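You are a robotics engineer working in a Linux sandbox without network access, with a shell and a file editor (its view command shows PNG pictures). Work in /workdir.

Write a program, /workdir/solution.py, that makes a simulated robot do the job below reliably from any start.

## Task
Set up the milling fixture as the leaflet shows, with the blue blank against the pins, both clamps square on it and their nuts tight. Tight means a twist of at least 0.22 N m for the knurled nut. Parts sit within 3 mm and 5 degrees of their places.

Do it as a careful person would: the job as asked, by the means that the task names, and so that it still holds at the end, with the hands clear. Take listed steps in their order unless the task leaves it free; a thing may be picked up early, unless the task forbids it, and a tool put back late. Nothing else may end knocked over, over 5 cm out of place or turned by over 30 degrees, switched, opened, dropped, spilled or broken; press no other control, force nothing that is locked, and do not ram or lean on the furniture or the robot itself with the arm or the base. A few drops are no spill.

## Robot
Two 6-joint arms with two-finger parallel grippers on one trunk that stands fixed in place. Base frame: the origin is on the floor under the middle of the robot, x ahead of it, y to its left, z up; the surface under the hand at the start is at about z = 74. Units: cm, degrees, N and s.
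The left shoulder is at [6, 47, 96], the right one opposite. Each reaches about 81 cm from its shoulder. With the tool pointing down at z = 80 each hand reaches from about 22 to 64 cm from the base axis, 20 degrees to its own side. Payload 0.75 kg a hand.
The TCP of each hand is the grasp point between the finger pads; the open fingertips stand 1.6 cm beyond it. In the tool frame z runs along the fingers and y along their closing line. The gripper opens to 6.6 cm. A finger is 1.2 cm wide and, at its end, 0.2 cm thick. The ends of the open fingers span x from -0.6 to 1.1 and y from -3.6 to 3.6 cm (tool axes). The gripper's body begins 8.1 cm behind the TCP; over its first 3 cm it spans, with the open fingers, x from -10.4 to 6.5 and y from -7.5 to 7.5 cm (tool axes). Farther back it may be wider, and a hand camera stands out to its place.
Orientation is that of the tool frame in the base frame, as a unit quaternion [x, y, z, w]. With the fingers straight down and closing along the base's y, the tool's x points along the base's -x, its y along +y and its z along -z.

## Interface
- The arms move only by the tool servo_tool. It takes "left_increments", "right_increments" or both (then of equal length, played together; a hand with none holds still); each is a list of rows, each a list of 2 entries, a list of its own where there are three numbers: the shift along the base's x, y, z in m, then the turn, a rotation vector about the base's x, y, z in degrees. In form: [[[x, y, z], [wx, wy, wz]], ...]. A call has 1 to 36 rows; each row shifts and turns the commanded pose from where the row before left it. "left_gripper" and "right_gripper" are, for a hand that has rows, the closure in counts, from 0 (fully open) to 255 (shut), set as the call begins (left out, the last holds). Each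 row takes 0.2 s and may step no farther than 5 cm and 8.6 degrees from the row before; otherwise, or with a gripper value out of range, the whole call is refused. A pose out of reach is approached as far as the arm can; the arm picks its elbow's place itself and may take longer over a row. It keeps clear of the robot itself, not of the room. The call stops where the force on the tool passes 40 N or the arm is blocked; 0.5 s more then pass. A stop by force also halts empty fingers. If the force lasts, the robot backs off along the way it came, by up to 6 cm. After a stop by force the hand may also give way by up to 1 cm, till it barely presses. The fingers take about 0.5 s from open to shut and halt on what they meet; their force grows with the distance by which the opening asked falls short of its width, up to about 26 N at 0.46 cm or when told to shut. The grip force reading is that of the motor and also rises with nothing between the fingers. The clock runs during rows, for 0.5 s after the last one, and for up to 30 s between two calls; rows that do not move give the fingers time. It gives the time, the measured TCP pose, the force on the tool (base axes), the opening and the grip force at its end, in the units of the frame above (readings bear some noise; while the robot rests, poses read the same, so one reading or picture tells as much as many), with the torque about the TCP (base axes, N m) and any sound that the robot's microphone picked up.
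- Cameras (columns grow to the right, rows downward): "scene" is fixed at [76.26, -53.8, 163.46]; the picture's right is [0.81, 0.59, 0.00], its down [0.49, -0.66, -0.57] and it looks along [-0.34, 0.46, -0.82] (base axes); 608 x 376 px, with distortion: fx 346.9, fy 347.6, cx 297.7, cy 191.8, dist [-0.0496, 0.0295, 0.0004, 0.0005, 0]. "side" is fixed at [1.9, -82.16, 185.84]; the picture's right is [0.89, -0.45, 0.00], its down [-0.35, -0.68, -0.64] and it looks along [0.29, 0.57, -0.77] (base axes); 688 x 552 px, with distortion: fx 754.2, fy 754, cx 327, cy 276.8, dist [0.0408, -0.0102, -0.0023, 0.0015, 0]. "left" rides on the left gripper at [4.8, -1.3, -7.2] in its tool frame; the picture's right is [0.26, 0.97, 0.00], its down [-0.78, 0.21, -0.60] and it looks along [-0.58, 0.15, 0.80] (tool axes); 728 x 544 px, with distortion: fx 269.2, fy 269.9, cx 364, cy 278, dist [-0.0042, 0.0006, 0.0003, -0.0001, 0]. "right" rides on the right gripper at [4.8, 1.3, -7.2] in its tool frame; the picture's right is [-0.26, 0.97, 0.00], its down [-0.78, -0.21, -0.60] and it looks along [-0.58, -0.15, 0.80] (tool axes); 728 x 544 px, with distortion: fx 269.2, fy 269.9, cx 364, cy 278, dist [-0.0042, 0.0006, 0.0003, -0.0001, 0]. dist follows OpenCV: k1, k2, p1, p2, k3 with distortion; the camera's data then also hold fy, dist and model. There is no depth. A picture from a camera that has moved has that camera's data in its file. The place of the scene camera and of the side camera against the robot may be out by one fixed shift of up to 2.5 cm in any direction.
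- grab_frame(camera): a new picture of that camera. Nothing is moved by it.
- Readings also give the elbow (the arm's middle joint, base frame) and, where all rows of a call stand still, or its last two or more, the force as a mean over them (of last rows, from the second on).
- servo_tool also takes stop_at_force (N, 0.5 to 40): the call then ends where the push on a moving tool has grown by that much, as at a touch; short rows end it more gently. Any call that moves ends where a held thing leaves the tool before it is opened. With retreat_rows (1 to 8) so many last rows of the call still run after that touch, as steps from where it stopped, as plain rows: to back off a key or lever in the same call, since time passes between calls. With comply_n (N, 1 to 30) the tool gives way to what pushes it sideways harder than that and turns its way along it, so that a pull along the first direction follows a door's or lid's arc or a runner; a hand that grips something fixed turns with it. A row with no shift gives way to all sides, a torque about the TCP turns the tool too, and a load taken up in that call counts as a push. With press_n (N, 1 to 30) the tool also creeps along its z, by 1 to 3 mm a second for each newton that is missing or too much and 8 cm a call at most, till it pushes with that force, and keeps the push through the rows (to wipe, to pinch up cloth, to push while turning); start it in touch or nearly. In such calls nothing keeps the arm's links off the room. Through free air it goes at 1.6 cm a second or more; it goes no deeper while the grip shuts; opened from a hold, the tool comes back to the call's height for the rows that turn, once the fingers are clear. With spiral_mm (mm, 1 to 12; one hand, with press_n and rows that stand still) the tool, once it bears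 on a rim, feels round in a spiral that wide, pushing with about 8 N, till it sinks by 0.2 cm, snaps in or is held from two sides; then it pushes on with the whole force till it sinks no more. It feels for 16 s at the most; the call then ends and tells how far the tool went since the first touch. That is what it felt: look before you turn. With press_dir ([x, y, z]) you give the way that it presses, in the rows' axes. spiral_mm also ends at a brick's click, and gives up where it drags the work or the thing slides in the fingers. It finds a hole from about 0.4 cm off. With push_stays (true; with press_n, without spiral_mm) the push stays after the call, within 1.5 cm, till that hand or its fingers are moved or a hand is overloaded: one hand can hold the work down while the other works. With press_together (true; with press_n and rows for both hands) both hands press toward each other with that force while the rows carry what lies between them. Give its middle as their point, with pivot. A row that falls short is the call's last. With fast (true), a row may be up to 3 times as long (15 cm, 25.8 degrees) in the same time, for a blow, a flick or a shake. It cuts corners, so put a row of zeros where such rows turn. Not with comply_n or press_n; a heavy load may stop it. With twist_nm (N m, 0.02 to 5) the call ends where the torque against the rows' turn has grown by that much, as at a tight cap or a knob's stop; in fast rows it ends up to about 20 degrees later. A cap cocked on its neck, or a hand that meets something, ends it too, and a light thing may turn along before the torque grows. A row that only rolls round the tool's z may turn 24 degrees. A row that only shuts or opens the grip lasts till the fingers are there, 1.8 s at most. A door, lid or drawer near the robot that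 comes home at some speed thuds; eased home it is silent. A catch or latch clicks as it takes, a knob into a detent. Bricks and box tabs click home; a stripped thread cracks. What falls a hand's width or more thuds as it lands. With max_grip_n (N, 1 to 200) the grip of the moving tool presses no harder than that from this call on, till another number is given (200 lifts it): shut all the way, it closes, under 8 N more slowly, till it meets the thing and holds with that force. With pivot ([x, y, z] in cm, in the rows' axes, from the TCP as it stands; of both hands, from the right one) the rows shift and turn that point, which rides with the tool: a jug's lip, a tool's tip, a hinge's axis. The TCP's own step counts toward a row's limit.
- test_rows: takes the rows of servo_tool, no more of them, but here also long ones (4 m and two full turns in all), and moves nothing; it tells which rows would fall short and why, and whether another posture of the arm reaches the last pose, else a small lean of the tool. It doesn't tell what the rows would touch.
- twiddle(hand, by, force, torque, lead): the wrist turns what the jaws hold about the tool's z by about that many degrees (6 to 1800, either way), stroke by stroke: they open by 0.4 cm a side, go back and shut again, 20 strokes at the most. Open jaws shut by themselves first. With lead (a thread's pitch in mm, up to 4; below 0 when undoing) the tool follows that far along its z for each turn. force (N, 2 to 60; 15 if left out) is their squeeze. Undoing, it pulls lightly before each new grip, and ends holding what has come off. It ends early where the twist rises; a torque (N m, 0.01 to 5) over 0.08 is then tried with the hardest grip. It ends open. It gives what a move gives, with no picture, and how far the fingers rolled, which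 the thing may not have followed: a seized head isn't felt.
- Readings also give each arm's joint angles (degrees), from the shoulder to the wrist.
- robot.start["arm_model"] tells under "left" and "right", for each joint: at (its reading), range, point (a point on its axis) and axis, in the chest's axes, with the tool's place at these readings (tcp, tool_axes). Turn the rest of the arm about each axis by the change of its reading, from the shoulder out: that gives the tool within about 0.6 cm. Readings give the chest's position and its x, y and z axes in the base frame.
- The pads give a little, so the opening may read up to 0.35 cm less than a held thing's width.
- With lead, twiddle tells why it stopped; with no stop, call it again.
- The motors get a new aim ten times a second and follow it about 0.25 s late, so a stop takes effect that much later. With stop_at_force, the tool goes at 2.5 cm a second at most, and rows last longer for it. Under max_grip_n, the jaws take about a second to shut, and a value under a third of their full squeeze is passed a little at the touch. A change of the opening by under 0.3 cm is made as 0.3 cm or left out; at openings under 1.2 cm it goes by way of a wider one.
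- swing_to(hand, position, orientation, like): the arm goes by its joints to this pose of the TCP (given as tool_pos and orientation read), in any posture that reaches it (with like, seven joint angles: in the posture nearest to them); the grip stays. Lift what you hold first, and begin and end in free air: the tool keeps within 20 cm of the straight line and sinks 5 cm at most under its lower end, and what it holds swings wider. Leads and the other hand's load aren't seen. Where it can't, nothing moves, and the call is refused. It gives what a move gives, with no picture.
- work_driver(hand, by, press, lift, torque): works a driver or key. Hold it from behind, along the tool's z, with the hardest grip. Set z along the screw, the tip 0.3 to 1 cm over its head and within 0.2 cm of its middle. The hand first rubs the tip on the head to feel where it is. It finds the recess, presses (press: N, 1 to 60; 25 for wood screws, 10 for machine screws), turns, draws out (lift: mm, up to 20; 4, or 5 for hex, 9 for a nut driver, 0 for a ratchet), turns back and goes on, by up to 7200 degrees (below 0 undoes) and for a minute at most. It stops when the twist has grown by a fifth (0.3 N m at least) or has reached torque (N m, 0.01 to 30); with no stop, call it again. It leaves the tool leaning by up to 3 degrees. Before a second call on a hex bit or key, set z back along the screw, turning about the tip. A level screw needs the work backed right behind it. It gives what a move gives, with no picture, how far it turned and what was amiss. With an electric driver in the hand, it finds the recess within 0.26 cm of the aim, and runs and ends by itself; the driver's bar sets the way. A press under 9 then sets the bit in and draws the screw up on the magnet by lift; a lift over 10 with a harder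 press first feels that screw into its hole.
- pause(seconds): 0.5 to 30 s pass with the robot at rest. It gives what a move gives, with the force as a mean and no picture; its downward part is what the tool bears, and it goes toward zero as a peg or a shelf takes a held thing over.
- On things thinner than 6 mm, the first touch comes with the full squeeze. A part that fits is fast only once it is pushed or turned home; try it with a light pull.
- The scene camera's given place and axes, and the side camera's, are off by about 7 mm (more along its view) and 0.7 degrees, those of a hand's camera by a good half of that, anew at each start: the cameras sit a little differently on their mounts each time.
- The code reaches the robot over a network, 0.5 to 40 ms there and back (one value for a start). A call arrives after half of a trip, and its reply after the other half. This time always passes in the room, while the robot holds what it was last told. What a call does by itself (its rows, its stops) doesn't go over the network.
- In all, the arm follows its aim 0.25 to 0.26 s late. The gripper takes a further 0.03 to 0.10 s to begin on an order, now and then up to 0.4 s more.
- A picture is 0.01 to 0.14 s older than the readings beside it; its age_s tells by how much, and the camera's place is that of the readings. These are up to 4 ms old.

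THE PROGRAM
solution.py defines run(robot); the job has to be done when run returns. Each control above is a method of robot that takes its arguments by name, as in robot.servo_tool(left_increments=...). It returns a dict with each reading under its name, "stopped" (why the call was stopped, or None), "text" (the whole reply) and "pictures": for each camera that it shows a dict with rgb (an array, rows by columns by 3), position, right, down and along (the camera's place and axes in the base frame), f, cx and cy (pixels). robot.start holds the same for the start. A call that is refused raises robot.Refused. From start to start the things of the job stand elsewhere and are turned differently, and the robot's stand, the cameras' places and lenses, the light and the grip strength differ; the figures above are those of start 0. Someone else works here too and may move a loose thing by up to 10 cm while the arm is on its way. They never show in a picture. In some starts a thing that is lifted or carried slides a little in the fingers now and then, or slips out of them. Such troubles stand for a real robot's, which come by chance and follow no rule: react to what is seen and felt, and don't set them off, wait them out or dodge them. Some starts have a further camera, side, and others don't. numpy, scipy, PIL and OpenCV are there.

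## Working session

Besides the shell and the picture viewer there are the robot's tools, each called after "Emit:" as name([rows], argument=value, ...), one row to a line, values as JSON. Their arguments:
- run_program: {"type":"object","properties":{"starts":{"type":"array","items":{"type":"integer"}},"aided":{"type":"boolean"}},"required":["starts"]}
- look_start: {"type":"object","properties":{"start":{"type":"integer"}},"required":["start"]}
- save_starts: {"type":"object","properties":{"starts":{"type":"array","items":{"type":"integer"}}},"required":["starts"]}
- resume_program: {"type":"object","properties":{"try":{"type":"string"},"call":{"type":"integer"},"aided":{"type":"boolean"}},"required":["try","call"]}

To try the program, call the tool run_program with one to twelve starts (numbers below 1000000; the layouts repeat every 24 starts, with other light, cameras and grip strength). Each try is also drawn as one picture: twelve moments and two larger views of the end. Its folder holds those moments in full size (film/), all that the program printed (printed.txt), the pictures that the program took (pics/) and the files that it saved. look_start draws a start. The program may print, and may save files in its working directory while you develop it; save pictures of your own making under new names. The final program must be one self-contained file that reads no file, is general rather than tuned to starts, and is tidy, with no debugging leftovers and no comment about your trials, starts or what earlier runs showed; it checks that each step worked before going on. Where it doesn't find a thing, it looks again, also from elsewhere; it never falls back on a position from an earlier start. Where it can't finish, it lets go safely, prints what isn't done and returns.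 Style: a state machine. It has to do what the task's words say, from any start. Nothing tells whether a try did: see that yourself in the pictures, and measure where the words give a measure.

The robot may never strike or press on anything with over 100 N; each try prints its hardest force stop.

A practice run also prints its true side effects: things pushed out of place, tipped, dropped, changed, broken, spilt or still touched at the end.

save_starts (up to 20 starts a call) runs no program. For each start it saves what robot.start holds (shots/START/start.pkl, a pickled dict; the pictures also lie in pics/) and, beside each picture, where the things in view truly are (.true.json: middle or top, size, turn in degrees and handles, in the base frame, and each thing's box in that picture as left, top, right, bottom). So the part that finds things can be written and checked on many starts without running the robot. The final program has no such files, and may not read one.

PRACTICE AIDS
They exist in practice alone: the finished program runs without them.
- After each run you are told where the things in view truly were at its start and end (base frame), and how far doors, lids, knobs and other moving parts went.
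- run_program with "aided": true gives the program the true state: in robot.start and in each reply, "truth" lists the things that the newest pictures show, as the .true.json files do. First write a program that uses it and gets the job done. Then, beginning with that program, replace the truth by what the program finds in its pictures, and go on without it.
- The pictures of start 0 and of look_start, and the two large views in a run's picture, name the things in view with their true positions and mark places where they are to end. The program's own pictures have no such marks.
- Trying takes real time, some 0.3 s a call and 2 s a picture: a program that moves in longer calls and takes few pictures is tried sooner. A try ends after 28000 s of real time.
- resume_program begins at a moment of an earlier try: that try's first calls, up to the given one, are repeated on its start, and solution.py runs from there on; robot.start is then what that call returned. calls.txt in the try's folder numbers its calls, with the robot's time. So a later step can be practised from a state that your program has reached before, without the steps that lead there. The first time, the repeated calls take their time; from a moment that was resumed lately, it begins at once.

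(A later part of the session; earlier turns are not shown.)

```bash
cd /workdir; cat src/60_job.py
```

```text
# ---------------------------------------------------------------- the job

class State(enum.Enum):
    SURVEY = enum.auto()
    CHOOSE = enum.auto()
    SEARCH = enum.auto()
    DRAG = enum.auto()
    PICK = enum.auto()
    PLACE = enum.auto()
    THREAD = enum.auto()
    TIGHTEN = enum.auto()
    CHECK = enum.auto()
    INSPECT = enum.auto()
    RECOVER = enum.auto()
    FINISH = enum.auto()
    DONE = enum.auto()


class Job:
    """The state machine; each state is a method that gives the next state."""

    PATIENCE = 26

    def __init__(self, robot):
        self.link = Link(robot)
        self.arms = list(self.link.arms.values())
        self.world = self.hand = self.part = self.plan = self.left_in = self.lost = None
        self.hands, self.steps, self.seated, self.tight, self.phantoms = {}, [], [], [], []
        self.rounds, self.troubles = collections.Counter(), collections.Counter()
        self.state = State.SURVEY

    def run(self):
        while self.state is not State.DONE:
            if self.state in (State.CHOOSE, State.RECOVER):
                self.rounds[len(self.seated)] += 1
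                if self.rounds[len(self.seated)] > self.PATIENCE:
                    self.state = State.FINISH
            try:
                self.state = getattr(self, self.state.name.lower())()
            except (Trouble, np.linalg.LinAlgError) as trouble:
                print(f"{self.state.name.lower()}: {trouble}")
                self.troubles[self.part] += 1
                if self.state in (State.PICK, State.PLACE, State.CHECK) and isinstance(self.plan, Carry):
                    self.plan.arm.failed.append(self.plan.pick if self.state is State.PICK else self.plan.drop)
                self.state = State.DONE if self.state is State.FINISH else State.RECOVER

    # ----- helpers

    @property
    def step(self):
        return self.steps[len(self.seated)]

    def loose(self, *kinds):
        return [part for part in self.world.of_kind(*kinds) if part not in self.seated]

    def goal_of(self, part):
        return next(place for kind, place in self.steps[len(self.seated):] if kind == part.kind)

    def use(self, arm):
        """Make one hand the working one, with the other out of its way."""
        for other in self.hands.values():
            if other.arm is not arm:
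                other.park()
        self.hand = self.hands[arm]
        return self.hand

    def believed(self, found):
        """The things found, less those that were twice looked for in vain at the same place; doubtful ones last."""
        def doubts(thing):
            return sum(other.kind == thing.kind and overlap(thing, other) for other in self.phantoms)

        return sorted([thing for thing in found if doubts(thing) < 2], key=doubts)

    def take_stock(self, views, kinds):
        """Find anew the things of some kinds that are not yet in their places."""
        world = self.world
        world.things = [thing for thing in world.things if thing not in self.loose(*kinds)]
        for kind, count in COUNTS.items():
            missing = count - len(world.of_kind(kind))
            if missing and kind in kinds:
                found = find(world, views, kind, np.array([55, 0, world.bench]), (33, 59))
                world.things += self.believed(found)[:missing]

    def views_of(self, spot):
        """Pictures of a spot from three sides."""
        hand, views = self.use(min(self.arms, key=lambda arm: np.linalg.norm(arm.shoulder - spot))), []
        for swivel in (0, 35, -35):
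            heading = hand.arm.bearing(spot) + swivel * DEG
            tool = view_pose(hand.arm, spot, 24, heading, 5 * DEG, self.world.bench + 14)
            if tool is not None:
                hand.travel(tool, **hand.arm.opened(FULL_OPENING))
                views.append(hand.look(spot))
        return views

    def lose(self, part):
        self.lost = part
        self.world.things.remove(part)
        self.world.upset.add(part.kind)
        return State.SEARCH

    def look_again(self, part):
        """Fit a resting part in a close picture; gives how it has moved, or None where it is not there."""
        before, view = part.pose, self.hand.look(part.middle)
        if before[2, 3] > self.world.bench + 2:
            least = 0.27 if is_upright(before) else 0.17
        else:
            least = 0.52 if part.kind in PERIODS else 0.27
        if fit_resting(part, [view], self.world.bodies(part), 0.9, min(0.25, 0.8 / part.shape.radius)) > least:
            return part.pose @ inverse(before)
        self.phantoms.append(Thing(part.kind, before))
        return None

    # ----- states

    def survey(self):
        """Calibrate both arms on the plate and look over the bench."""
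        survey, views = Survey(self.arms, BENCH), []
        for arm in self.arms:
            arm.swing(posted(arm, PARKED))
        for arm in self.arms:
            views += calibrate(arm, survey) + scan(arm, LOOKOUTS[1:])
        self.world = World(survey.plate)
        for arm in self.arms:
            arm.wood = wood_colour([arm.place(view) for view in views if view.arm is arm], self.world.bench)
        self.world.outline = bench_outline(self.world, views)
        self.hands = {arm: Hand(arm, self.world) for arm in self.arms}
        self.steps = leaflet_steps(survey.plate)
        self.take_stock(views, COUNTS)
        return State.CHOOSE

    def choose(self):
        """Pick the part for the leaflet's next step, or one that is in its way, and plan how to move it."""
        if len(self.seated) == len(self.steps):
            return State.INSPECT
        kind, place = self.step
        room = [Thing(kind, shifted(place.pose, rise * UP)) for rise in (0, place.entry)]
        parts = [part for part in self.loose(*HEIGHTS) if any(overlap(part, taken) for taken in room)]
        for self.part in parts:
            if kind == self.part.kind == "nut" and on_axis(self.part, place):
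                return State.TIGHTEN
            if kind == self.part.kind and sits(self.part, place):
                self.seated.append(self.part)
                return State.CHOOSE
        parts = parts or self.loose(kind)
        if not parts:
            return State.SEARCH
        parts.sort(key=lambda part: np.linalg.norm(part.middle - place.pose[:3, 3])
                   + 60 * (part.kind in PEGS and not is_upright(part.pose)) + 50 * (self.troubles[part] // 2))
        for self.part in parts:
            goal = self.goal_of(self.part)
            self.plan = plan_carry(self.world, self.arms, self.part, goal, direct=self.part.kind == kind)
            draggable = self.part.kind in PERIODS and self.part.middle[2] < self.world.bench + 1.5
            if draggable and (self.plan is None or 14 < self.plan.cost < TUMBLED_COST):
                self.plan = plan_drag(self.world, self.arms, self.part) or self.plan
            if self.plan:
                return State.PICK if isinstance(self.plan, Carry) else State.DRAG
        print(f"choose: no hand can get at the {self.part.kind}")
        self.rounds[len(self.seated)] += 4
        self.phantoms.append(Thing(self.part.kind, self.part.pose))
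        return self.lose(self.part)

    def search(self):
        """Look for a missing part: first near where it was lost, then all over the bench, then on the plate."""
        world, kind, views, lost, self.lost = self.world, self.step[0], [], self.lost, None
        if lost:
            kind, spot = lost.kind, np.r_[lost.middle[:2], world.bench]
            views = self.views_of(spot)
            found = self.believed(find(world, views, kind, spot, (15, 15))) if views else []
            if found:
                world.things.append(found[0])
                return State.CHOOSE
        swivel = (15, -15, 0)[self.rounds[len(self.seated)] % 3]
        for arm in self.arms:
            self.use(arm).travel(posted(arm, LOOKOUTS[0]))
            views += scan(arm, LOOKOUTS, swivel)
        self.take_stock(views, ("stand", "board", kind))
        if len(world.of_kind(kind)) < COUNTS[kind]:
            for top in world.of_kind(*TOPS):
                world.things += self.believed(find_on_top(world, self.views_of(top.middle), kind, top))[:1]
                if len(world.of_kind(kind)) == COUNTS[kind]:
                    break
        if not self.loose(kind):
            self.take_stock(views, COUNTS)
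        if not self.loose(kind):
            self.rounds[len(self.seated)] += 5
            self.phantoms.clear()
            raise Trouble(f"no {kind} is to be seen")
        return State.CHOOSE

    def drag(self):
        """Draw a part in with the shut fingertips on its top."""
        plan, part = self.plan, self.part
        hand, before = self.use(plan.arm), part.middle
        hand.travel(shifted(plan.start, HOVER * UP), **plan.arm.opened(0))
        change = self.look_again(part)
        if change is None:
            return self.lose(part)
        if np.linalg.norm(part.middle - before) > 0.8:
            return State.CHOOSE
        plan.arm.line(shifted(plan.start, carry(change, plan.start[:3, 3]) - plan.start[:3, 3]), 1.0, free=False)
        plan.arm.press(6, 1.2 * plan.stroke)
        hand.lift(HOVER)
        part.pose = change @ plan.result
        return self.lose(part)

    def pick(self):
        """Go over the part, see that it is still there, and take it."""
        plan, part = self.plan, self.part
        hand, before = self.use(plan.arm), part.middle
        hand.travel(shifted(plan.pick, HOVER * UP), **plan.arm.opened(plan.opening))
        change = self.look_again(part)
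        if change is None:
            return self.lose(part)
        tool = change @ plan.pick
        if np.linalg.norm(part.middle - before) > 0.8 or plan.arm.solve(tool, 3 * DEG) is None:
            return State.CHOOSE
        hand.take(part, tool, plan.hold.span)
        hand.lift(HOVER)
        return State.PLACE

    def place(self):
        """Bring the held part to its place, and let it go there."""
        hand, place, kind = self.hand, self.plan.place, self.part.kind
        self.left_in, final = place, place is self.step[1]
        aside = place.pose[:3, :3] @ [0.4, -0.6, 0] if final and kind == "blank" else np.zeros(3)
        over = shifted(place.pose, aside + (place.entry + (1.3 if place.entry else 2.3)) * UP)
        hand.travel(hand.tool_for(over, self.plan.drop))
        if place.entry:
            hand.enter(place)
        else:
            hand.align(shifted(over, -0.5 * UP))
        if kind == "nut" and final:
            return State.THREAD
        if not place.release:
            hand.lay(shifted(place.pose, aside), final)
        self.part.pose = place.pose
        if aside.any():
            hand.push_home(place, self.plan.leaving)
        else:
            hand.let_go(self.plan.leaving)
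        hand.lift(HOVER)
        return State.CHECK

    def thread(self):
        """Start the held nut on its thread."""
        hand, place, nut = self.hand, self.step[1], self.part
        arm, nut.pose = hand.arm, hand.held_pose
        hold = inverse(arm.pose) @ frame(nut.pose[:3, 3], rot_z(heading_of(arm.pose)))
        wrench = Wrench(self.world, arm, nut, place, hold)
        wrench.height = hand.above(place)
        try:
            wrench.turn(max(wrench.heading - 60 * DEG, wrench.headings.min(initial=wrench.heading - 10 * DEG)), 0.15)
        finally:
            hand.let_go(NUT_OPENING)
        hand.lift(HOVER)
        return State.CHECK

    def tighten(self):
        """Run the nut down its stud, stroke by stroke, and pull it up tight."""
        nut, place = self.part, self.step[1]
        ways = [(Wrench(self.world, arm, nut, place, hold.pose), hold.cost)
                for arm in self.arms for hold in holds_of("nut") if not hold.lying]
        wrench = max(ways, key=lambda way: min(len(way[0].headings), 30) - 6 * way[1])[0]
        if len(wrench.headings) < 5:
            raise Trouble("no hand can turn the nut")
        arm, hand, turned = wrench.arm, self.use(wrench.arm), 0.0
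        wrench.height = nut.pose[2, 3] - place.pose[2, 3]
        hand.travel(shifted(wrench.tool(wrench.headings[0]), HOVER * UP), **arm.opened(NUT_OPENING))
        arm.line(wrench.tool(wrench.headings[0]), 1.0)
        try:
            while nut not in self.tight and turned < (3 if wrench.height > 0.62 else 10) * 2 * np.pi:
                low = wrench.height < 0.22
                first, last = wrench.middle(13 if low else 99)[[0, -1]]
                wrench.go_back(first)
                if fit_placed(nut, place, [hand.look(wrench.seat)], self.world.bodies(nut)) > SEEN:
                    wrench.height = nut.pose[2, 3] - place.pose[2, 3]
                wrench.grip(first, -0.3)
                free = wrench.turn(last, -0.2, twist_nm=0.15 if low else 0.25) and arm.torque < 0.27
                turned += first - last
                wrench.height = max(0.0, wrench.height - PITCH * (first - last) / (2 * np.pi))
                if not free and wrench.pull_up() > TIGHT:
                    self.tight.append(nut)
        finally:
            nut.pose = shifted(place.pose, wrench.height * UP)
            hand.let_go(NUT_OPENING)
        hand.lift(HOVER)
        if nut not in self.tight and wrench.height > 0.62:
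            print("tighten: the nut has not caught its thread")
            self.plan = plan_carry(self.world, self.arms, nut, place)
            return State.PICK if self.plan else State.CHOOSE
        self.left_in = place
        return State.CHECK

    def check(self):
        """See whether the part rests where it was put, if need be from more sides."""
        part, place = self.part, self.left_in
        final, spot = place is self.step[1], place.pose[:3, 3]
        if not final and not place.entry:
            return self.lose(part) if self.look_again(part) is None else State.CHOOSE
        riding = part.kind == "nut" and part not in self.tight
        seen = find_placed(self.world, part, place, [self.hand.look(spot)])
        if not seen or not (riding or sits(part, place)):
            seen = find_placed(self.world, part, place, self.views_of(spot))
        if not seen:
            print(f"check: the {part.kind} is not where it was put")
            return self.lose(part)
        if not riding:
            if not sits(part, place):
                self.tight = [nut for nut in self.tight if nut is not part]
                raise Trouble(f"the {part.kind} does not sit in its place")
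            part.pose = place.pose if place.release else part.pose
            self.seated += [part] if final else []
        return State.CHOOSE

    def inspect(self):
        """See that the blank and the clamps have kept their places while the nuts were tightened."""
        views = self.views_of(self.world.plate[:3, 3] + 2 * UP)
        for part, (kind, place) in zip(self.seated, self.steps):
            if kind in PERIODS:
                if fit_placed(part, place, views, self.world.bodies(part)) < SEEN or not sits(part, place, 1):
                    print(f"not done: a {kind} has not kept its place")
        return State.FINISH

    def recover(self):
        """After any trouble: get the hand clear, then go on with the part if it is still held, or look for it."""
        hand = self.hand
        if hand is None:
            return State.CHOOSE if self.steps else State.SURVEY
        part = hand.part
        hand.arm.get_in_step()
        if part and part.kind == "nut" and hand.has_entered(self.step[1], -0.08, 0.35):
            self.left_in = self.step[1]
            hand.let_go(NUT_OPENING)
            hand.lift(HOVER)
            return State.CHECK
        if not hand.holds():
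            if part:
                part.pose = hand.held_pose
                hand.let_go(max(hand.arm.width + 1, self.plan.leaving))
            hand.lift(HOVER)
            return self.lose(part) if part else State.CHOOSE
        hand.lift(HOVER)
        if self.troubles[part] % 4:
            hand.measure_grasp(hand.look(hand.held_pose[:3, 3]))
            part.pose = hand.held_pose
            direct = part.kind == self.step[0] and self.troubles[part] % 4 < 3
            held = hand.arm, Hold(hand.grasp, 0, span=hand.span)
            plan = plan_carry(self.world, self.arms, part, self.goal_of(part), held, direct)
            if plan:
                self.plan = plan
                return State.PLACE
        hand.set_down(central_spots(self.world, self.arms))
        return self.lose(part)

    def finish(self):
        """Put down what is held, take the hands away and tell what is not done."""
        if not self.steps:
            print("not done: the plate was not found, so no part is in its place")
        for kind, _ in self.steps[len(self.seated):]:
            print(f"not done: a {kind} is not in its place")
        for hand in self.hands.values():
            if hand.part:
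                hand.set_down(central_spots(self.world, self.arms))
            hand.park()
        return State.DONE


def run(robot):
    Job(robot).run()
```

```bash
cd /workdir; cat src/50_plan.py
```

```text
# ---------------------------------------------------------------- planning

# The gripper keeps clear of the robot's deck on the far side of this plane.
DECK_NORMAL, DECK_DISTANCE = np.array([0.866, 0, 0.5]), 65.0
FLATTEST = -0.62  # the upward part of the fingers' direction, at the most


@dataclass(eq=False)
class Hold:
    """A way to hold a part: its pose in the tool's frame.

    A rough hold, aslant or end to end, only serves to lift a lying peg to a better spot; it gives the span it needs.
    """
    pose: np.ndarray
    cost: float
    lying: bool = False
    span: float = 0.0


@dataclass
class Carry:
    """One arm's way with a part: the tool's pose where it takes it and where it leaves it."""
    cost: float
    arm: Arm
    hold: Hold
    pick: np.ndarray
    opening: float
    place: Place
    drop: np.ndarray
    leaving: float


def holding(point, heading, lean, depth):
    """The part's pose in a tool that pinches a point of it, with the fingers' lowest corner so far below that."""
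    corner = np.array([0.38 + 0.55 * np.sign(lean) * min(1, abs(lean) / (10 * DEG)), 0, 1.6])
    down = np.array([np.sin(lean), 0, np.cos(lean)])
    pinch = np.array([0.38, 0, corner[2] - (depth - (corner[0] - 0.38) * down[0]) / down[2]])
    return frame(pinch) @ inverse(tool_frame(point, heading, lean))


@functools.cache
def holds_of(kind):
    holds = []
    for degrees in (0, 10, 18, 25, 30, 35, 40, 45, 50, -10, -18, -25, -30, -35, -40, -45, -50):
        lean = degrees * DEG
        cost = 0.6 * (degrees / 40) ** 2 + 0.008 * max(0, abs(degrees) - 40) ** 2 + 0.8 * (degrees < 0)
        if kind == "blank":
            holds += [Hold(holding([0, y, 0.8], np.pi / 2, lean, 0.6), cost + 2 * abs(y)) for y in (0, -1, 1)]
        elif kind == "clamp":
            holds += [Hold(holding([x, 0, 0.8], heading, lean, 0.6), cost + 0.6 * abs(x - 1.4))
                      for x in (1.4, 0, 3) for heading in (0, np.pi)]
        elif kind == "washer":
            holds.append(Hold(holding([0, 0, 0.2], 0, lean, 0.45), cost))
            if abs(degrees) < 20:
                holds.append(Hold(holding([0, 0, 0.25], 0, lean, 0.24), cost + 2))
        elif kind == "nut":
            holds.append(Hold(holding([0, 0, 1.15], 0, lean, 0.7), cost))
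        else:
            length, lying = HEIGHTS[kind], frame(rotation=rot_y(np.pi / 2))
            height = min(length - 0.4, 2.5)
            shank_hidden = degrees < 15
            holds.append(Hold(holding([0, 0, height], 0, lean, 0.7), cost + 0.5 * shank_hidden))
            ways = [(height, heading, 0.0) for heading in (0, 180) if degrees % 10 == 0 or abs(degrees) == 45]
            if abs(degrees) in (0, 25, 35, 45):
                ways += [(height, heading, 2.7) for heading in (40, 140, 220, 320)]
                ways += [(length / 2, heading, length) for heading in (90, 270)]
            for along, heading, span in ways:
                pose = holding([along, 0, 0], heading * DEG, lean, 0.56) @ lying
                holds.append(Hold(pose, cost + (7 if span else 1), True, span))
        if abs(degrees) not in (10, 25, 35):
            for (rest, height, _), heading in itertools.product(tumbled_rests(kind), (0, np.pi)):
                pinch = carry(rest, [0, 0, 1.15]) * [1, 0, 0] if kind == "nut" else np.zeros(3)
                pose = holding(pinch + max(0.8, height - 0.3) * UP, heading, lean, 0.6) @ rest
                holds.append(Hold(pose, cost + 1, True, HEIGHTS[kind] if abs(rest[2, 1]) > 0.5 else 0.0))
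    return holds


def turns_of(kind):
    """The turns about its own z under which a part is the same."""
    step = {"blank": 180, "clamp": 360}.get(kind, 15)
    return [frame(rotation=rot_z(angle)) for angle in np.arange(0, 360, step) * DEG]


def strain(arm, tool):
    """How awkward a pose is for an arm: 0 when easy, more where it has failed before, infinite when out of reach."""
    q = arm.solve(tool)
    if q is None:
        return np.inf
    spare = np.minimum(q - JOINT_LOW, JOINT_HIGH - q) / DEG
    over_deck = carry(chain(arm.shoulder, q)[0], [-3, 0, -8]) @ DECK_NORMAL - DECK_DISTANCE
    if over_deck < 0:
        return np.inf
    limits = 2 * (np.maximum(1 - np.r_[spare, over_deck] / [20, 10, 20, 30, 20, 25, 2], 0) ** 2).sum()
    failures = sum(np.all(np.abs(twist(other, tool)) < np.repeat([1.5, 12 * DEG], 3)) for other in arm.failed)
    return float(limits + 0.05 * q[5] ** 2 + 3 * failures)


def crowding(around, bench, tool, opening, closed=0.0):
    """The cost of having the hand near other things as it comes down to a pose; infinite where it would touch."""
    fingers = np.vstack([carry(pose, shape.corners) for shape, pose in fingers_at(tool, opening)])
    if carry(tool, PALM.corners)[:, 2].min() < bench + 0.4 or fingers[:, 2].min() < bench - 0.05:
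        return np.inf
    gap = around.hand_gap(tool, opening, closed)
    if gap > 0.05:
        gap = min(gap, around.hand_gap(shifted(tool, 1.5 * UP), opening))
    return 5 * max(0, 1 - gap / 0.8) ** 2 if gap > 0.05 else np.inf


class Stance:
    """The best ways for the hands to have one part at one pose."""

    def __init__(self, world, part, pose, spares):
        self.kind, self.pose, self.spares = part.kind, pose, spares
        self.bench = min(world.bench, carry(pose, part.shape.corners)[:, 2].min())
        self.around = Surroundings(world.bodies(part), pose[:3, 3])
        self.found = {}

    def effort(self, arm, tool):
        """The strain of a pose, and more where the hand's camera would see a standing peg end on."""
        return strain(arm, tool) + 12 * (self.kind in PEGS and is_upright(self.pose) and tool[2, 0] > 0.4)

    def best(self, arm, hold):
        """The cost, the tool's pose and the fingers' opening."""
        if (arm, hold) not in self.found:
            tools = [self.pose @ turn @ inverse(hold.pose) for turn in turns_of(self.kind)]
            tools = [tool for tool in tools if abs(tool[2, 1]) < 0.1 and tool[2, 2] < FLATTEST]
            best, width = (np.inf, None, None), WIDTHS[self.kind]
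            for cost, tool in sorted(((self.effort(arm, tool), tool) for tool in tools), key=lambda pair: pair[0]):
                if cost < best[0] and arm.solve(shifted(tool, 4 * UP), 3 * DEG) is not None:
                    for spare, extra in self.spares:
                        opening = (hold.span or width) + 2 * spare
                        if cost + extra < best[0]:
                            total = cost + extra + crowding(self.around, self.bench, tool, opening, width - 0.15)
                            best = min(best, (total, tool, opening), key=lambda way: way[0])
            self.found[arm, hold] = best
        return self.found[arm, hold]


TAKING, LEAVING = ((0.7, 0), (0.45, 0.6), (0.3, 1.5)), ((0.55, 0), (0.35, 0.3))
RELAY_COST, TUMBLED_COST = 4.0, 100.0


def ranked(stance, arms):
    """Each arm and hold that is possible in a stance, the cheapest first."""
    ways = [(stance.best(arm, hold)[0] + hold.cost, arm, hold) for arm in arms for hold in holds_of(stance.kind)]
    return sorted([way for way in ways if way[0] < np.inf], key=lambda way: way[0])


def cheapest(ways, stance):
    """The way that is best when it also has to serve in another stance."""
    best = (np.inf, None, None)
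    for cost, arm, hold in ways:
        if cost < best[0]:
            best = min(best, (cost + stance.best(arm, hold)[0], arm, hold), key=lambda way: way[0])
    return best


def central_spots(world, arms):
    """Spots on the bench, those that suit both arms first."""
    spots = [spot for spot in level_grid([42, 0, world.bench], 18, 31, 0.4).reshape(-1, 3) if world.margin(spot) > 4]
    return sorted(spots, key=lambda spot: max(np.linalg.norm(spot - arm.shoulder) for arm in arms))


def free_poses(world, part, arms, rest):
    """The poses in which a part has room to rest in one way, at a few central spots."""
    round_top = part.kind not in PERIODS and abs(rest[2, 2]) > 0.9
    turns = np.arange(0, 1 if round_top else 180 if part.kind == "blank" else 360, 22.5) * DEG
    used, free = [], []
    for spot in central_spots(world, arms):
        if len(used) < 10 and all(np.linalg.norm(spot - other) > 3 for other in used):
            around = Surroundings(world.bodies(part), spot, 12)
            poses = [frame(spot, rot_z(turn)) @ rest for turn in turns]
            poses = [pose for pose in poses if around.gap(part.shape, pose) > 1.5
                     and min(map(world.margin, carry(pose, part.shape.corners))) > 1.5]
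            free += poses
            used += [spot] if poses else []
    return free


def relay_places(world, part, arms):
    """Free places that suit both arms, each with the cost of leaving the part there."""
    places = []
    if part.kind in PEGS:
        places = [(0, in_hole(world.plate, hole)) for hole in np.flatnonzero((RINGS == "-") & (HOLES[:, 0] < -2))]
        places = [(cost, place) for cost, place in places if not world.occupied(Thing(part.kind, place.pose))
                  and np.linalg.norm(place.pose[:3, 3] - part.pose[:3, 3]) > 1]
        if is_upright(part.pose):
            return places
    ways = rests(part.kind)[-1:] + (tumbled_rests(part.kind) if tumbled(part.kind, part.pose) else [])
    for rank, (rest, *_) in enumerate(ways):
        cost = 2 * (part.kind in PEGS) + TUMBLED_COST * min(rank, 2)
        places += [(cost, Place(pose)) for pose in free_poses(world, part, arms, rest)]
    return places


def ways_on(kind, pose, arms, lasts):
    """The ways worth trying after a relay: the last ones to the goal, or those that turn a tumbled part a step on."""
    if not tumbled(kind, pose):
        return [way for way in lasts if way[2].lying != is_upright(pose)][:12]
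    halfway = tumbled_rests(kind)[0][0]
    after = np.eye(4) if pose[2, :3] @ halfway[2, :3] > 0.9 else halfway
    holds = [hold for hold in holds_of(kind) if (after @ inverse(hold.pose))[2, 2] < FLATTEST]
    return [(hold.cost, arm, hold) for hold in holds for arm in arms]


def plan_carry(world, arms, part, goal, held=None, direct=True):
    """The next carry on the best way to the goal: straight there, or to a place where the part is taken anew.

    For a part that is in a hand already, held gives the arm and the hold.
    """
    start = Stance(world, part, part.pose, TAKING)
    end = Stance(world, part, shifted(goal.pose, goal.release * UP), LEAVING)
    firsts = [(0, *held)] if held else ranked(start, arms)
    best, arm, hold = cheapest(firsts if direct and not tumbled(part.kind, part.pose) else [], end)
    choice = (arm, hold, goal, end)
    if firsts and best > RELAY_COST + firsts[0][0]:
        lasts = ranked(end, arms)
        for extra, place in relay_places(world, part, arms):
            if RELAY_COST + extra > best:
                break
            middle = Stance(world, part, place.pose, TAKING)
            cost, arm, hold = cheapest(firsts[:20], middle)
            cost += RELAY_COST + extra
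            if cost < best:
                onward = cheapest(ways_on(part.kind, place.pose, arms, lasts), middle)[0]
                cost += onward if onward < np.inf else 30 if place.entry else 60
            if cost < best:
                best, choice = cost, (arm, hold, place, middle)
    if best == np.inf:
        return None
    arm, hold, place, stance = choice
    return Carry(best, arm, hold, *start.best(arm, hold)[1:], place, *stance.best(arm, hold)[1:])


@dataclass
class Drag:
    """A level stroke with the shut fingertips pressed on a part, and where it should leave the part."""
    cost: float
    arm: Arm
    start: np.ndarray
    stroke: np.ndarray
    result: np.ndarray


def slid(part, point, stroke):
    """The poses through which a flat part trails when a point of it is moved."""
    poses, count = [part.pose], int(np.linalg.norm(stroke) / 0.7) + 1
    for _ in range(count):
        middle = carry(poses[-1], part.shape.middle)
        across = np.cross(UP, carry(poses[-1], point) - middle)
        turn = across @ stroke / count / (part.shape.radius ** 2 + across @ across)
        poses.append(moved(poses[-1], np.r_[stroke / count - turn * across, turn * UP], middle))
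    return poses


def drag_start(world, arm, around, contact, stroke):
    """The cost and the tool's pose for shut fingertips on a point, clear for a stroke."""
    best = (np.inf, None)
    for lean in (0, 15, 25, 32, 37, 42):
        tool = tool_frame(contact, arm.bearing(contact), lean * DEG)
        tool = shifted(tool, contact - carry(tool, FINGERTIP + [0.5 if lean else 0, 0, 0.3]))
        poses = [shifted(tool, share * stroke) for share in (-0.05, 0.5, 1)]
        cost = np.mean([strain(arm, pose) for pose in poses])
        if cost < best[0]:
            cost += np.mean([crowding(around, world.bench, pose, 0) for pose in poses])
            best = min(best, (cost, tool), key=lambda way: way[0])
    return best


def plan_drag(world, arms, part):
    """A drag that brings a far or hemmed-in blank or clamp to where it can be picked up; or None."""
    arm = min(arms, key=lambda arm: np.linalg.norm(arm.shoulder - part.middle))
    inward = unit((arm.shoulder - part.middle) * [1, 1, 0])
    around = Surroundings(world.bodies(part), part.middle)
    points = box([0], (-6.2, 0, 6.2), [0.6]) if part.kind == "blank" else box((1.4, 4.3), [0], [0.6])
    top = carry(part.pose, part.shape.corners)[:, 2].max()
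    least, best = min(0.5, around.gap(part.shape, shifted(part.pose, 0.1 * UP))), None
    for point, swerve, length in itertools.product(points, (0, 35, -35, 70, -70), (3, 6, 9)):
        stroke = rot_z(swerve * DEG) @ inward * length
        cost, start = drag_start(world, arm, around, np.r_[carry(part.pose, point)[:2], top], stroke)
        if cost + 0.15 * length >= (best.cost if best else np.inf):
            continue
        poses = slid(part, point, stroke)
        gap = min(around.gap(part.shape, shifted(pose, 0.1 * UP)) for pose in poses[1:])
        if gap >= least and min(map(world.margin, carry(poses[-1], part.shape.corners))) > 3:
            picks = ranked(Stance(world, part, poses[-1], TAKING), [arm])
            cost += picks[0][0] if picks else 20 - length * np.cos(swerve * DEG)
            cost += 0.15 * length + 2 * max(0, 1.5 - gap)
            if best is None or cost < best.cost:
                best = Drag(cost, arm, start, stroke, poses[-1])
    return best
```

```bash
cd /workdir; cat src/42_find.py; cat dev/t64.py
```

```text
# ---------------------------------------------------------------- finding things

WOOD, NOT_WOOD, STEEL, DARK, BRASS, BLUE = range(6)
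COLOURS = {"leaflet": NOT_WOOD, "stand": BLUE, "board": BLUE, "blank": BLUE, "clamp": DARK, "nut": STEEL,
           "washer": STEEL, "post": BRASS, "button": DARK, "pin": STEEL}
COUNTS = {"leaflet": 1, "stand": 1, "board": 1, "blank": 1, "clamp": 2, "nut": 2, "washer": 2, "post": 2,
          "button": 3, "pin": 3}
STAND_HOLES = box((-4.5, 0, 4.5), (-5, 0, 5), [2.2])
BOARD_SEATS = box((-3, 3), [0], [1.7])
TOPS = {"plate": (*PLATE_HALF, 0.0), "stand": (7, 7.5, 2.2)}
LEAFLET_FOOT = Shape().solid(box((0, 4), (-21, 21), (0, 1)))
# The turns from upright by which a part may come to lie; the first is the way from which a hand can right it.
TUMBLES = {"nut": ((0, 90, 0), (180, 0, 0)), "clamp": ((0, 90, 0), (180, 0, 0), (90, 0, 0), (-90, 0, 0))}
PER_CM = 3
SEEN, FAINT = 0.36, 0.24  # the support at which an outline counts by itself, and with other signs of the thing


def ramp(values, low, high):
    return np.clip((values - low) / (high - low), 0, 1)


def wood_colour(views, bench):
    """The bench's colour as one camera sees it."""
    grid = level_grid([52, 0, bench], 22, 52, 0.5).reshape(-1, 3)
    return np.median(np.vstack([view.sample(view.rgb, grid[in_sight(view, grid, [])], 0) for view in views]), axis=0)


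def colour_classes(view):
    """Per class of colour, how well each pixel fits it."""
    if view.colours is None:
        tone = np.log((cv2.GaussianBlur(view.rgb.astype(np.float32), (0, 0), 0.7) + 8) / np.float32(view.arm.wood + 8))
        light, cold = tone.mean(axis=2), tone[..., 2] - tone[..., 0]
        blue, brass = ramp(cold, 0.35, 0.55), ramp(cold, -0.2, -0.4)
        dark = np.maximum(ramp(light, -0.35, -0.65) * ramp(cold, 0.04, 0.12), ramp(light, -0.9, -1.15))
        dark *= 1 - blue - brass
        steel = ramp(cold, 0.05, 0.14) * (1 - blue) * ramp(light, -0.75, -0.45)
        other = np.minimum(blue + brass + dark + steel, 1)
        view.colours = [np.uint8(255 * fit) for fit in (1 - other, other, steel, dark, brass, blue)]
    return view.colours


def uncovered(view, bodies):
    """A mask of the pixels that show neither the fingers nor the given bodies."""
    mask = np.full(view.rgb.shape[:2], 255, np.uint8)
    for shape, pose in [*view.fingers, *bodies]:
        points = carry(pose, np.vstack([shape.corners, shape.points]))
        points = points[unit(points - view.eye) @ view.pose[:3, 2] > 0.2]
        if len(points) > 2:
            cv2.fillConvexPoly(mask, cv2.convexHull(np.int32(view.project(points))), 0)
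    return cv2.erode(mask, np.ones((5, 5), np.uint8))


def colour_at(views, masks, points, colour):
    """How well points fit a class of colour, over the pictures that show them; the nearer ones count more."""
    total, weights = np.zeros((2,) + points.shape[:-1], np.float32)
    for view, mask in zip(views, masks):
        seen = sample(np.dstack([colour_classes(view)[colour], mask]), view.project(points), 0) / np.float32(255)
        weight = seen[..., 1] * (30 ** 2 / ((points - view.eye) ** 2).sum(axis=-1)) ** 2
        total += weight * seen[..., 0]
        weights += weight
    return total / (weights + 0.003), weights / (weights + 0.003)


def rests(kind):
    """The ways a thing lies on a level: its pose there, the height at which it shows best, its distinct turns."""
    shape = SHAPES[kind]
    if kind == "leaflet":
        return [(np.eye(4), 0.2, np.arange(-21, 22, 3) * DEG)]
    period = {"stand": 180, "board": 180, "blank": 180, "clamp": 360}.get(kind, 0)
    turns = np.arange(0, period + 1e-6, 6 if period == 180 else 12)[:-1 if period else None] * DEG
    height = {**HEIGHTS, "board": 0.8, "stand": 2.2, "clamp": 0.8}[kind]
    ways = [(frame(-shape.middle * [1, 1, 0]), height, turns)]
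    if kind in PEGS:
        lying = frame([0, 0, HEAD_RADIUS], rot_y(np.pi / 2)) @ frame(-shape.middle)
        ways.append((lying, 1.0, np.arange(0, 360, 15) * DEG))
    return ways


def tumbled_rests(kind):
    """The further ways in which a part may lie after a fall, in the form of its usual rests."""
    shape, ways = SHAPES[kind], []
    for turn in TUMBLES.get(kind, ()):
        pose = frame(rotation=rot(np.multiply(turn, DEG))) @ frame(-shape.middle)
        half = -carry(pose, shape.corners)[:, 2].min()
        ways.append((shifted(pose, half * UP), half + 0.2, np.arange(0, 360, 12) * DEG))
    return ways


def stencil(shape, pose, height):
    """Weights that add up to one within a shape's section, and to minus one in a band round it."""
    half = (np.ceil((np.abs(carry(pose, shape.corners)[:, :2]).max() + 2) * PER_CM) + 0.5) / PER_CM
    grid = level_grid([0.5 / PER_CM, 0.5 / PER_CM, height - 0.1], half - 1e-6, half - 1e-6, PER_CM)
    local = carry(inverse(pose), grid)
    gap = shape.distance(local)
    inside, band = gap < -0.05, (gap > 0.3) & (gap < 1.0 + 0.02 * shape.radius)
    if shape is LEAFLET_FOOT:
        band &= local[..., 0] < 2
    return np.float32(inside / inside.sum()), np.float32(band / band.sum())


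def best_views(views, thing, bodies, count=4):
    """The pictures that show most of a thing from nearest."""
    spots = carry(thing.pose, thing.shape.points[::len(thing.shape.points) // 8])
    worth = [in_sight(view, spots, bodies).mean() / np.linalg.norm(view.eye - thing.middle) for view in views]
    return [views[i] for i in np.argsort(worth)[::-1][:count] if worth[i] > 0]


def is_upright(pose):
    return pose[2, 2] > 0.9


def tumbled(kind, pose):
    return kind in TUMBLES and not is_upright(pose)


def fit_resting(thing, views, bodies, shift, turn, rise=0.3):
    """Fit a thing that rests on a level, within so much of where it is thought to be; gives the support."""
    if abs(thing.pose[2, 2]) > 0.9 and thing.kind in (*PEGS, "washer", "nut"):
        turn = 0.0
    coarse, fine = level_freedoms(shift, turn, rise), level_freedoms(0.4, min(turn, 0.1), rise)
    thing.pose, support = fit_shape(thing.shape, thing.pose, views, coarse, fine, bodies)
    return support


def fit_placed(part, place, views, bodies):
    """Fit a part where it was put; one in a hole or on a stud can only ride up. Gives the support."""
    if not place.release:
        part.pose = place.pose
        return fit_resting(part, views, bodies, 0.7, 0.8 / part.shape.radius, 0)
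    coarse, fine = level_freedoms(0, 0, 0.6), level_freedoms(0.03, 0, 0.2)
    part.pose, support = fit_shape(part.shape, shifted(place.pose, 0.4 * UP), views, coarse, fine, bodies)
    return support


def fit_cocked(part, place, views, bodies):
    """Fit a part that may stand askew in its hole's mouth or hang on its stud's end; gives the support."""
    mouth = place.pose[:3, 3] + place.entry * UP
    poses = [frame(mouth, rot(tilt)) @ frame(-0.3 * UP) for tilt in box(*[np.arange(-30, 31, 6) * DEG] * 2, [0])]
    start = max(poses, key=lambda pose: support_of(traces_of(part.shape, pose, views, bodies)))
    part.pose, support = refine(part.shape, start, views, np.diag([0.05, 0.05, 0.1, 0.1, 0.1, 0])[:5], bodies)
    return support


def find_placed(world, part, place, views):
    """Whether a part is where it was put, straight or askew; a faint outline will do where it covers a hole."""
    if any(place.hole in measure_holes(view, world.plate, view.pose)[0] for view in views):
        return False
    bodies, askew = world.bodies(part), Thing(part.kind, place.pose)
    least = FAINT / np.sqrt(len(views)) if place.hole >= 0 else SEEN
    support = fit_placed(part, place, views, bodies)
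    if support > SEEN or (support > least and sits(part, place)):
        return True
    if len(views) == 1 or not place.release:
        return False
    other = fit_cocked(askew, place, views, bodies)
    part.pose = askew.pose if other > support else part.pose
    return max(support, other) > least


def fit_held(shape, pose, view, bodies):
    """Fit a part between the fingers; the farther it would have slid or turned, the clearer that has to show."""
    axes, pinch = np.kron(np.eye(2), view.tool[:3, :3].T), carry(view.tool, FINGERTIP)
    sliding = axes[[0, 2, 4]] * np.array([0.4, 0.4, 9 * DEG])[:, None]
    seating = axes * np.array([0.3, 0.06, 0.3, 1 * DEG, 5 * DEG, 1 * DEG])[:, None]

    def fit(start, span, doubt):
        found, support = fit_shape(shape, start, [view], span * sliding, seating, bodies, pinch)
        return support - doubt - (shape.distance(carry(inverse(found), pinch)) > 0.5), found, support

    fits = [fit(pose, 0.3, 0.0), fit(pose, 1, 0.04)]
    if max(support for *_, support in fits) < 0.38:
        for turn in np.arange(-80, 81, 20) * DEG:
            start = search(shape, moved(pose, turn * axes[4], pinch), [view], sliding * [[4], [4], [1]], bodies, pinch)
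            fits.append(fit(start, 1, 0.15 if turn else 0.1))
    return max(fits, key=lambda fit: fit[0])[1:]


def guesses_on_bench(world, views, masks, kind, centre, half):
    """Poses on the bench at which the colours suggest a thing, each with a score."""
    shape, guesses = LEAFLET_FOOT if kind == "leaflet" else SHAPES[kind], []
    for rest, height, turns in rests(kind) + (tumbled_rests(kind) if kind in world.upset else []):
        grid = level_grid([*centre[:2], world.bench + height], *half, PER_CM)
        fit, known = colour_at(views, masks, grid, COLOURS[kind])
        scores = []
        for turn in turns:
            inside, band = stencil(shape, frame(rotation=rot_z(turn)) @ rest, height)
            within, seen, beside = (cv2.filter2D(image, -1, weights, borderType=cv2.BORDER_CONSTANT)
                                    for image, weights in ((fit, inside), (known, inside), (fit, band)))
            scores.append(within / np.maximum(seen, 0.6) - beside)
        best = np.max(scores, axis=0)
        peaks = (best == cv2.dilate(best, np.ones((7, 7)))) & (best > 0.25)
        peaks = zip(best[peaks], turns[np.argmax(scores, axis=0)[peaks]], grid[peaks] - height * UP)
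        peaks = sorted([peak for peak in peaks if world.margin(peak[2]) > 0.3], key=lambda peak: -peak[0])
        for score, turn, spot in peaks[:3 + 2 * COUNTS[kind]]:
            ends = (0, np.pi) if kind == "clamp" or not is_upright(rest) else (0,)
            guesses += [(score - 0.1 * tumbled(kind, rest), frame(spot, rot_z(turn + end)) @ rest) for end in ends]
    return guesses


def guesses_in_seats(world, views, kind):
    """The holes and seats at which the colours suggest a thing, each with a score."""
    if kind in PEGS:
        seats = [carry(stand.pose, STAND_HOLES) for stand in world.of_kind("stand")]
        seats = np.vstack([*seats, carry(world.plate, np.delete(HOLES, STUD_HOLES, axis=0))]) - SHANK * UP
    elif kind == "washer":
        seats = [carry(board.pose, BOARD_SEATS) for board in world.of_kind("board")]
        seats = np.vstack([*seats, carry(world.plate, HOLES[list(STUD_HOLES)] + WASHER_SEAT * UP)])
    elif kind == "nut":
        seats = np.vstack([carry(world.plate, HOLES[list(STUD_HOLES)] + (NUT_SEAT + ride) * UP) for ride in (0.1, 0.7)])
    else:
        return []
    tops = seats[:, None] + circle(0.4 if kind in PEGS else 0.8, HEIGHTS[kind], 6)
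    fit = colour_at(views, [uncovered(view, []) for view in views], tops, COLOURS[kind])[0].mean(axis=1)
    return [(0.7 * score, frame(seat)) for score, seat in zip(fit, seats) if score > 0.6]


def confirmed(world, views, kind, guesses):
    """The things that the edges bear out, the surest first; a guess is a merit, a pose and how far off it may be."""
    bodies, rated, found = world.bodies(), [], []
    for merit, pose, shift in guesses:
        thing = Thing(kind, pose)
        if not world.occupied(thing):
            nearest = best_views(views, thing, bodies)
            if kind == "leaflet":
                fit_resting(thing, nearest, bodies, 3.0, 0.06)
            support = fit_resting(thing, nearest, bodies, shift, min(0.2, 0.8 / thing.shape.radius))
            if support > 0.2 and support + merit > 0.66:
                rated.append((support + merit, thing))
    for _, thing in sorted(rated, key=lambda pair: -pair[0]):
        if not any(overlap(thing, other) for other in found):
            found.append(thing)
    return found


def find(world, views, kind, centre, half):
    """Things of a kind in a region that the world does not know yet."""
    masks, shift = [uncovered(view, world.bodies()) for view in views], 0.5 if SHAPES[kind].radius < 3 else 0.9
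    guesses = [(*guess, shift) for guess in guesses_on_bench(world, views, masks, kind, centre, half)]
    guesses += [(*guess, 0.15) for guess in guesses_in_seats(world, views, kind)]
    pale = 0.09 if COLOURS[kind] in (STEEL, NOT_WOOD) else 0.0
    return confirmed(world, views, kind, [(0.4 * score + pale, pose, shift) for score, pose, shift in guesses
                                          if np.all(np.abs(pose[:3, 3] - centre)[:2] < half)])


def blemishes(view, base, others):
    """Per pixel that should show the top of a thing, how clearly it differs from that top's usual colour."""
    *half, height = TOPS[base.kind]
    top = Shape().block(*[(0.3 - size, size - 0.3) for size in half], (height - 0.1, height))
    bare = (uncovered(view, others) > 0) & (uncovered(view, [(top, base.pose)]) == 0)
    tone = np.log(view.rgb.astype(np.float32) + 8)
    usual = np.median(tone[bare], axis=0) if bare.any() else 0
    return np.float32(bare * ramp(np.abs(tone - usual).max(axis=2), 0.15, 0.35))


def find_on_top(world, views, kind, base):
    """Things of a kind that lie on the plate or the stand; colour tells little there, so all poses are tried."""
    shape, (rest, _, turns), (*half, height), guesses = SHAPES[kind], rests(kind)[-1], TOPS[base.kind], []
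    odd = [blemishes(view, base, world.bodies(base)) for view in views]
    core = shape.middle + 0.8 * (shape.skin - shape.middle)
    freedoms = level_freedoms(1.4, turns[1] / 2 if len(turns) > 1 else 0)
    rings = carry(world.plate, HOLES[RINGS != "-"])
    for x, y, turn in itertools.product(*[np.arange(1.4 - size, size, 2.8) for size in half], turns):
        pose = search(shape, base.pose @ frame([x, y, height], rot_z(turn)) @ rest, views, freedoms)
        if kind != "washer" or np.linalg.norm(rings - pose[:3, 3], axis=1).min() > 0.5:
            share = np.mean([view.sample(image, carry(pose, core), 0) for view, image in zip(views, odd)])
            guesses.append((0.14 + 0.4 * share, pose, 0.3))
    guesses.sort(key=lambda guess: -guess[0] - support_of(traces_of(shape, guess[1], views, ())))
    return confirmed(world, views, kind, guesses[:30])


def bench_outline(world, views):
    """The corners of the wood round the plate."""
    grid = level_grid([55, 0, world.bench], 40, 62, 1)
    wood, known = colour_at(views, [uncovered(view, []) for view in views], grid, WOOD)
    near_plate = np.all(np.abs(carry(inverse(world.plate), grid))[..., :2] < PLATE_HALF + 6, axis=-1)
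    solid = cv2.morphologyEx(np.uint8((wood > 0.6) & (known > 0.5)), cv2.MORPH_OPEN, np.ones((3, 3)))
    labels = cv2.connectedComponents(solid, connectivity=4)[1]
    ours = np.isin(labels, labels[near_plate & (labels > 0)])
    return cv2.convexHull(np.float32(grid[ours][:, :2]))
# Monte Carlo: planning for tumbled nuts and clamps
import sys,re,glob; sys.path.insert(0,'/workdir/dev')
from ld import *
def desc(T): return f"l{np.arctan2(-T[2,0],-T[2,2])/DEG:.0f}"
def name(p): return 'up' if p[2,2]>.9 else 'flip' if p[2,2]<-.9 else 'side' if abs(p[2,1])>.9 and abs(p[2,0])<.1 and kind=='clamp' else 'hub'
k=int(sys.argv[1])
for s in range(80,104)[k::2]:
    run=f"{'046' if s<92 else '047'}_start{s}"; rng=np.random.default_rng(s); txt=open(f'/workdir/runs/{run}/log.txt').read()
    for kind,step in (('clamp',9),('nut',13)):
        n=int(re.search(rf'\[(\d+) \d+\] ===== {step} ',txt)[1])
        for rest,_,_ in tumbled_rests(kind)[1 if kind=='clamp' else 0:3]:
            job=state_before(run,n); W=job.world; part=job.loose(kind)[0]
            for t in range(100):
                spot=np.r_[part.middle[:2]+rng.normal(0,3,2),W.bench]; pose=frame(spot,rot_z(rng.uniform(0,7)))@rest
                if W.margin(spot)>3 and Surroundings(W.bodies(part),spot).gap(part.shape,pose)>0.4: break
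            part.pose=pose; out=[name(pose)]; t0=time.time()
            for i in range(6):
                p=plan_carry(W,job.arms,part,job.goal_of(part))
                if not p:
                    d=plan_drag(W,job.arms,part) if kind=='clamp' else None
                    if not d: out.append('NONE'); break
                    out.append('drag'); part.pose=d.result; continue
                fin=p.place is job.goal_of(part)
                out.append(f"{p.arm.side[0]}:{desc(p.pick)}>{desc(p.drop)} {'DONE' if fin else name(p.place.pose)}")
                if fin: break
                part.pose=p.place.pose
            print(s,kind,spot[:2].round(),f'{time.time()-t0:.0f}s',' | '.join(out),flush=True)
```

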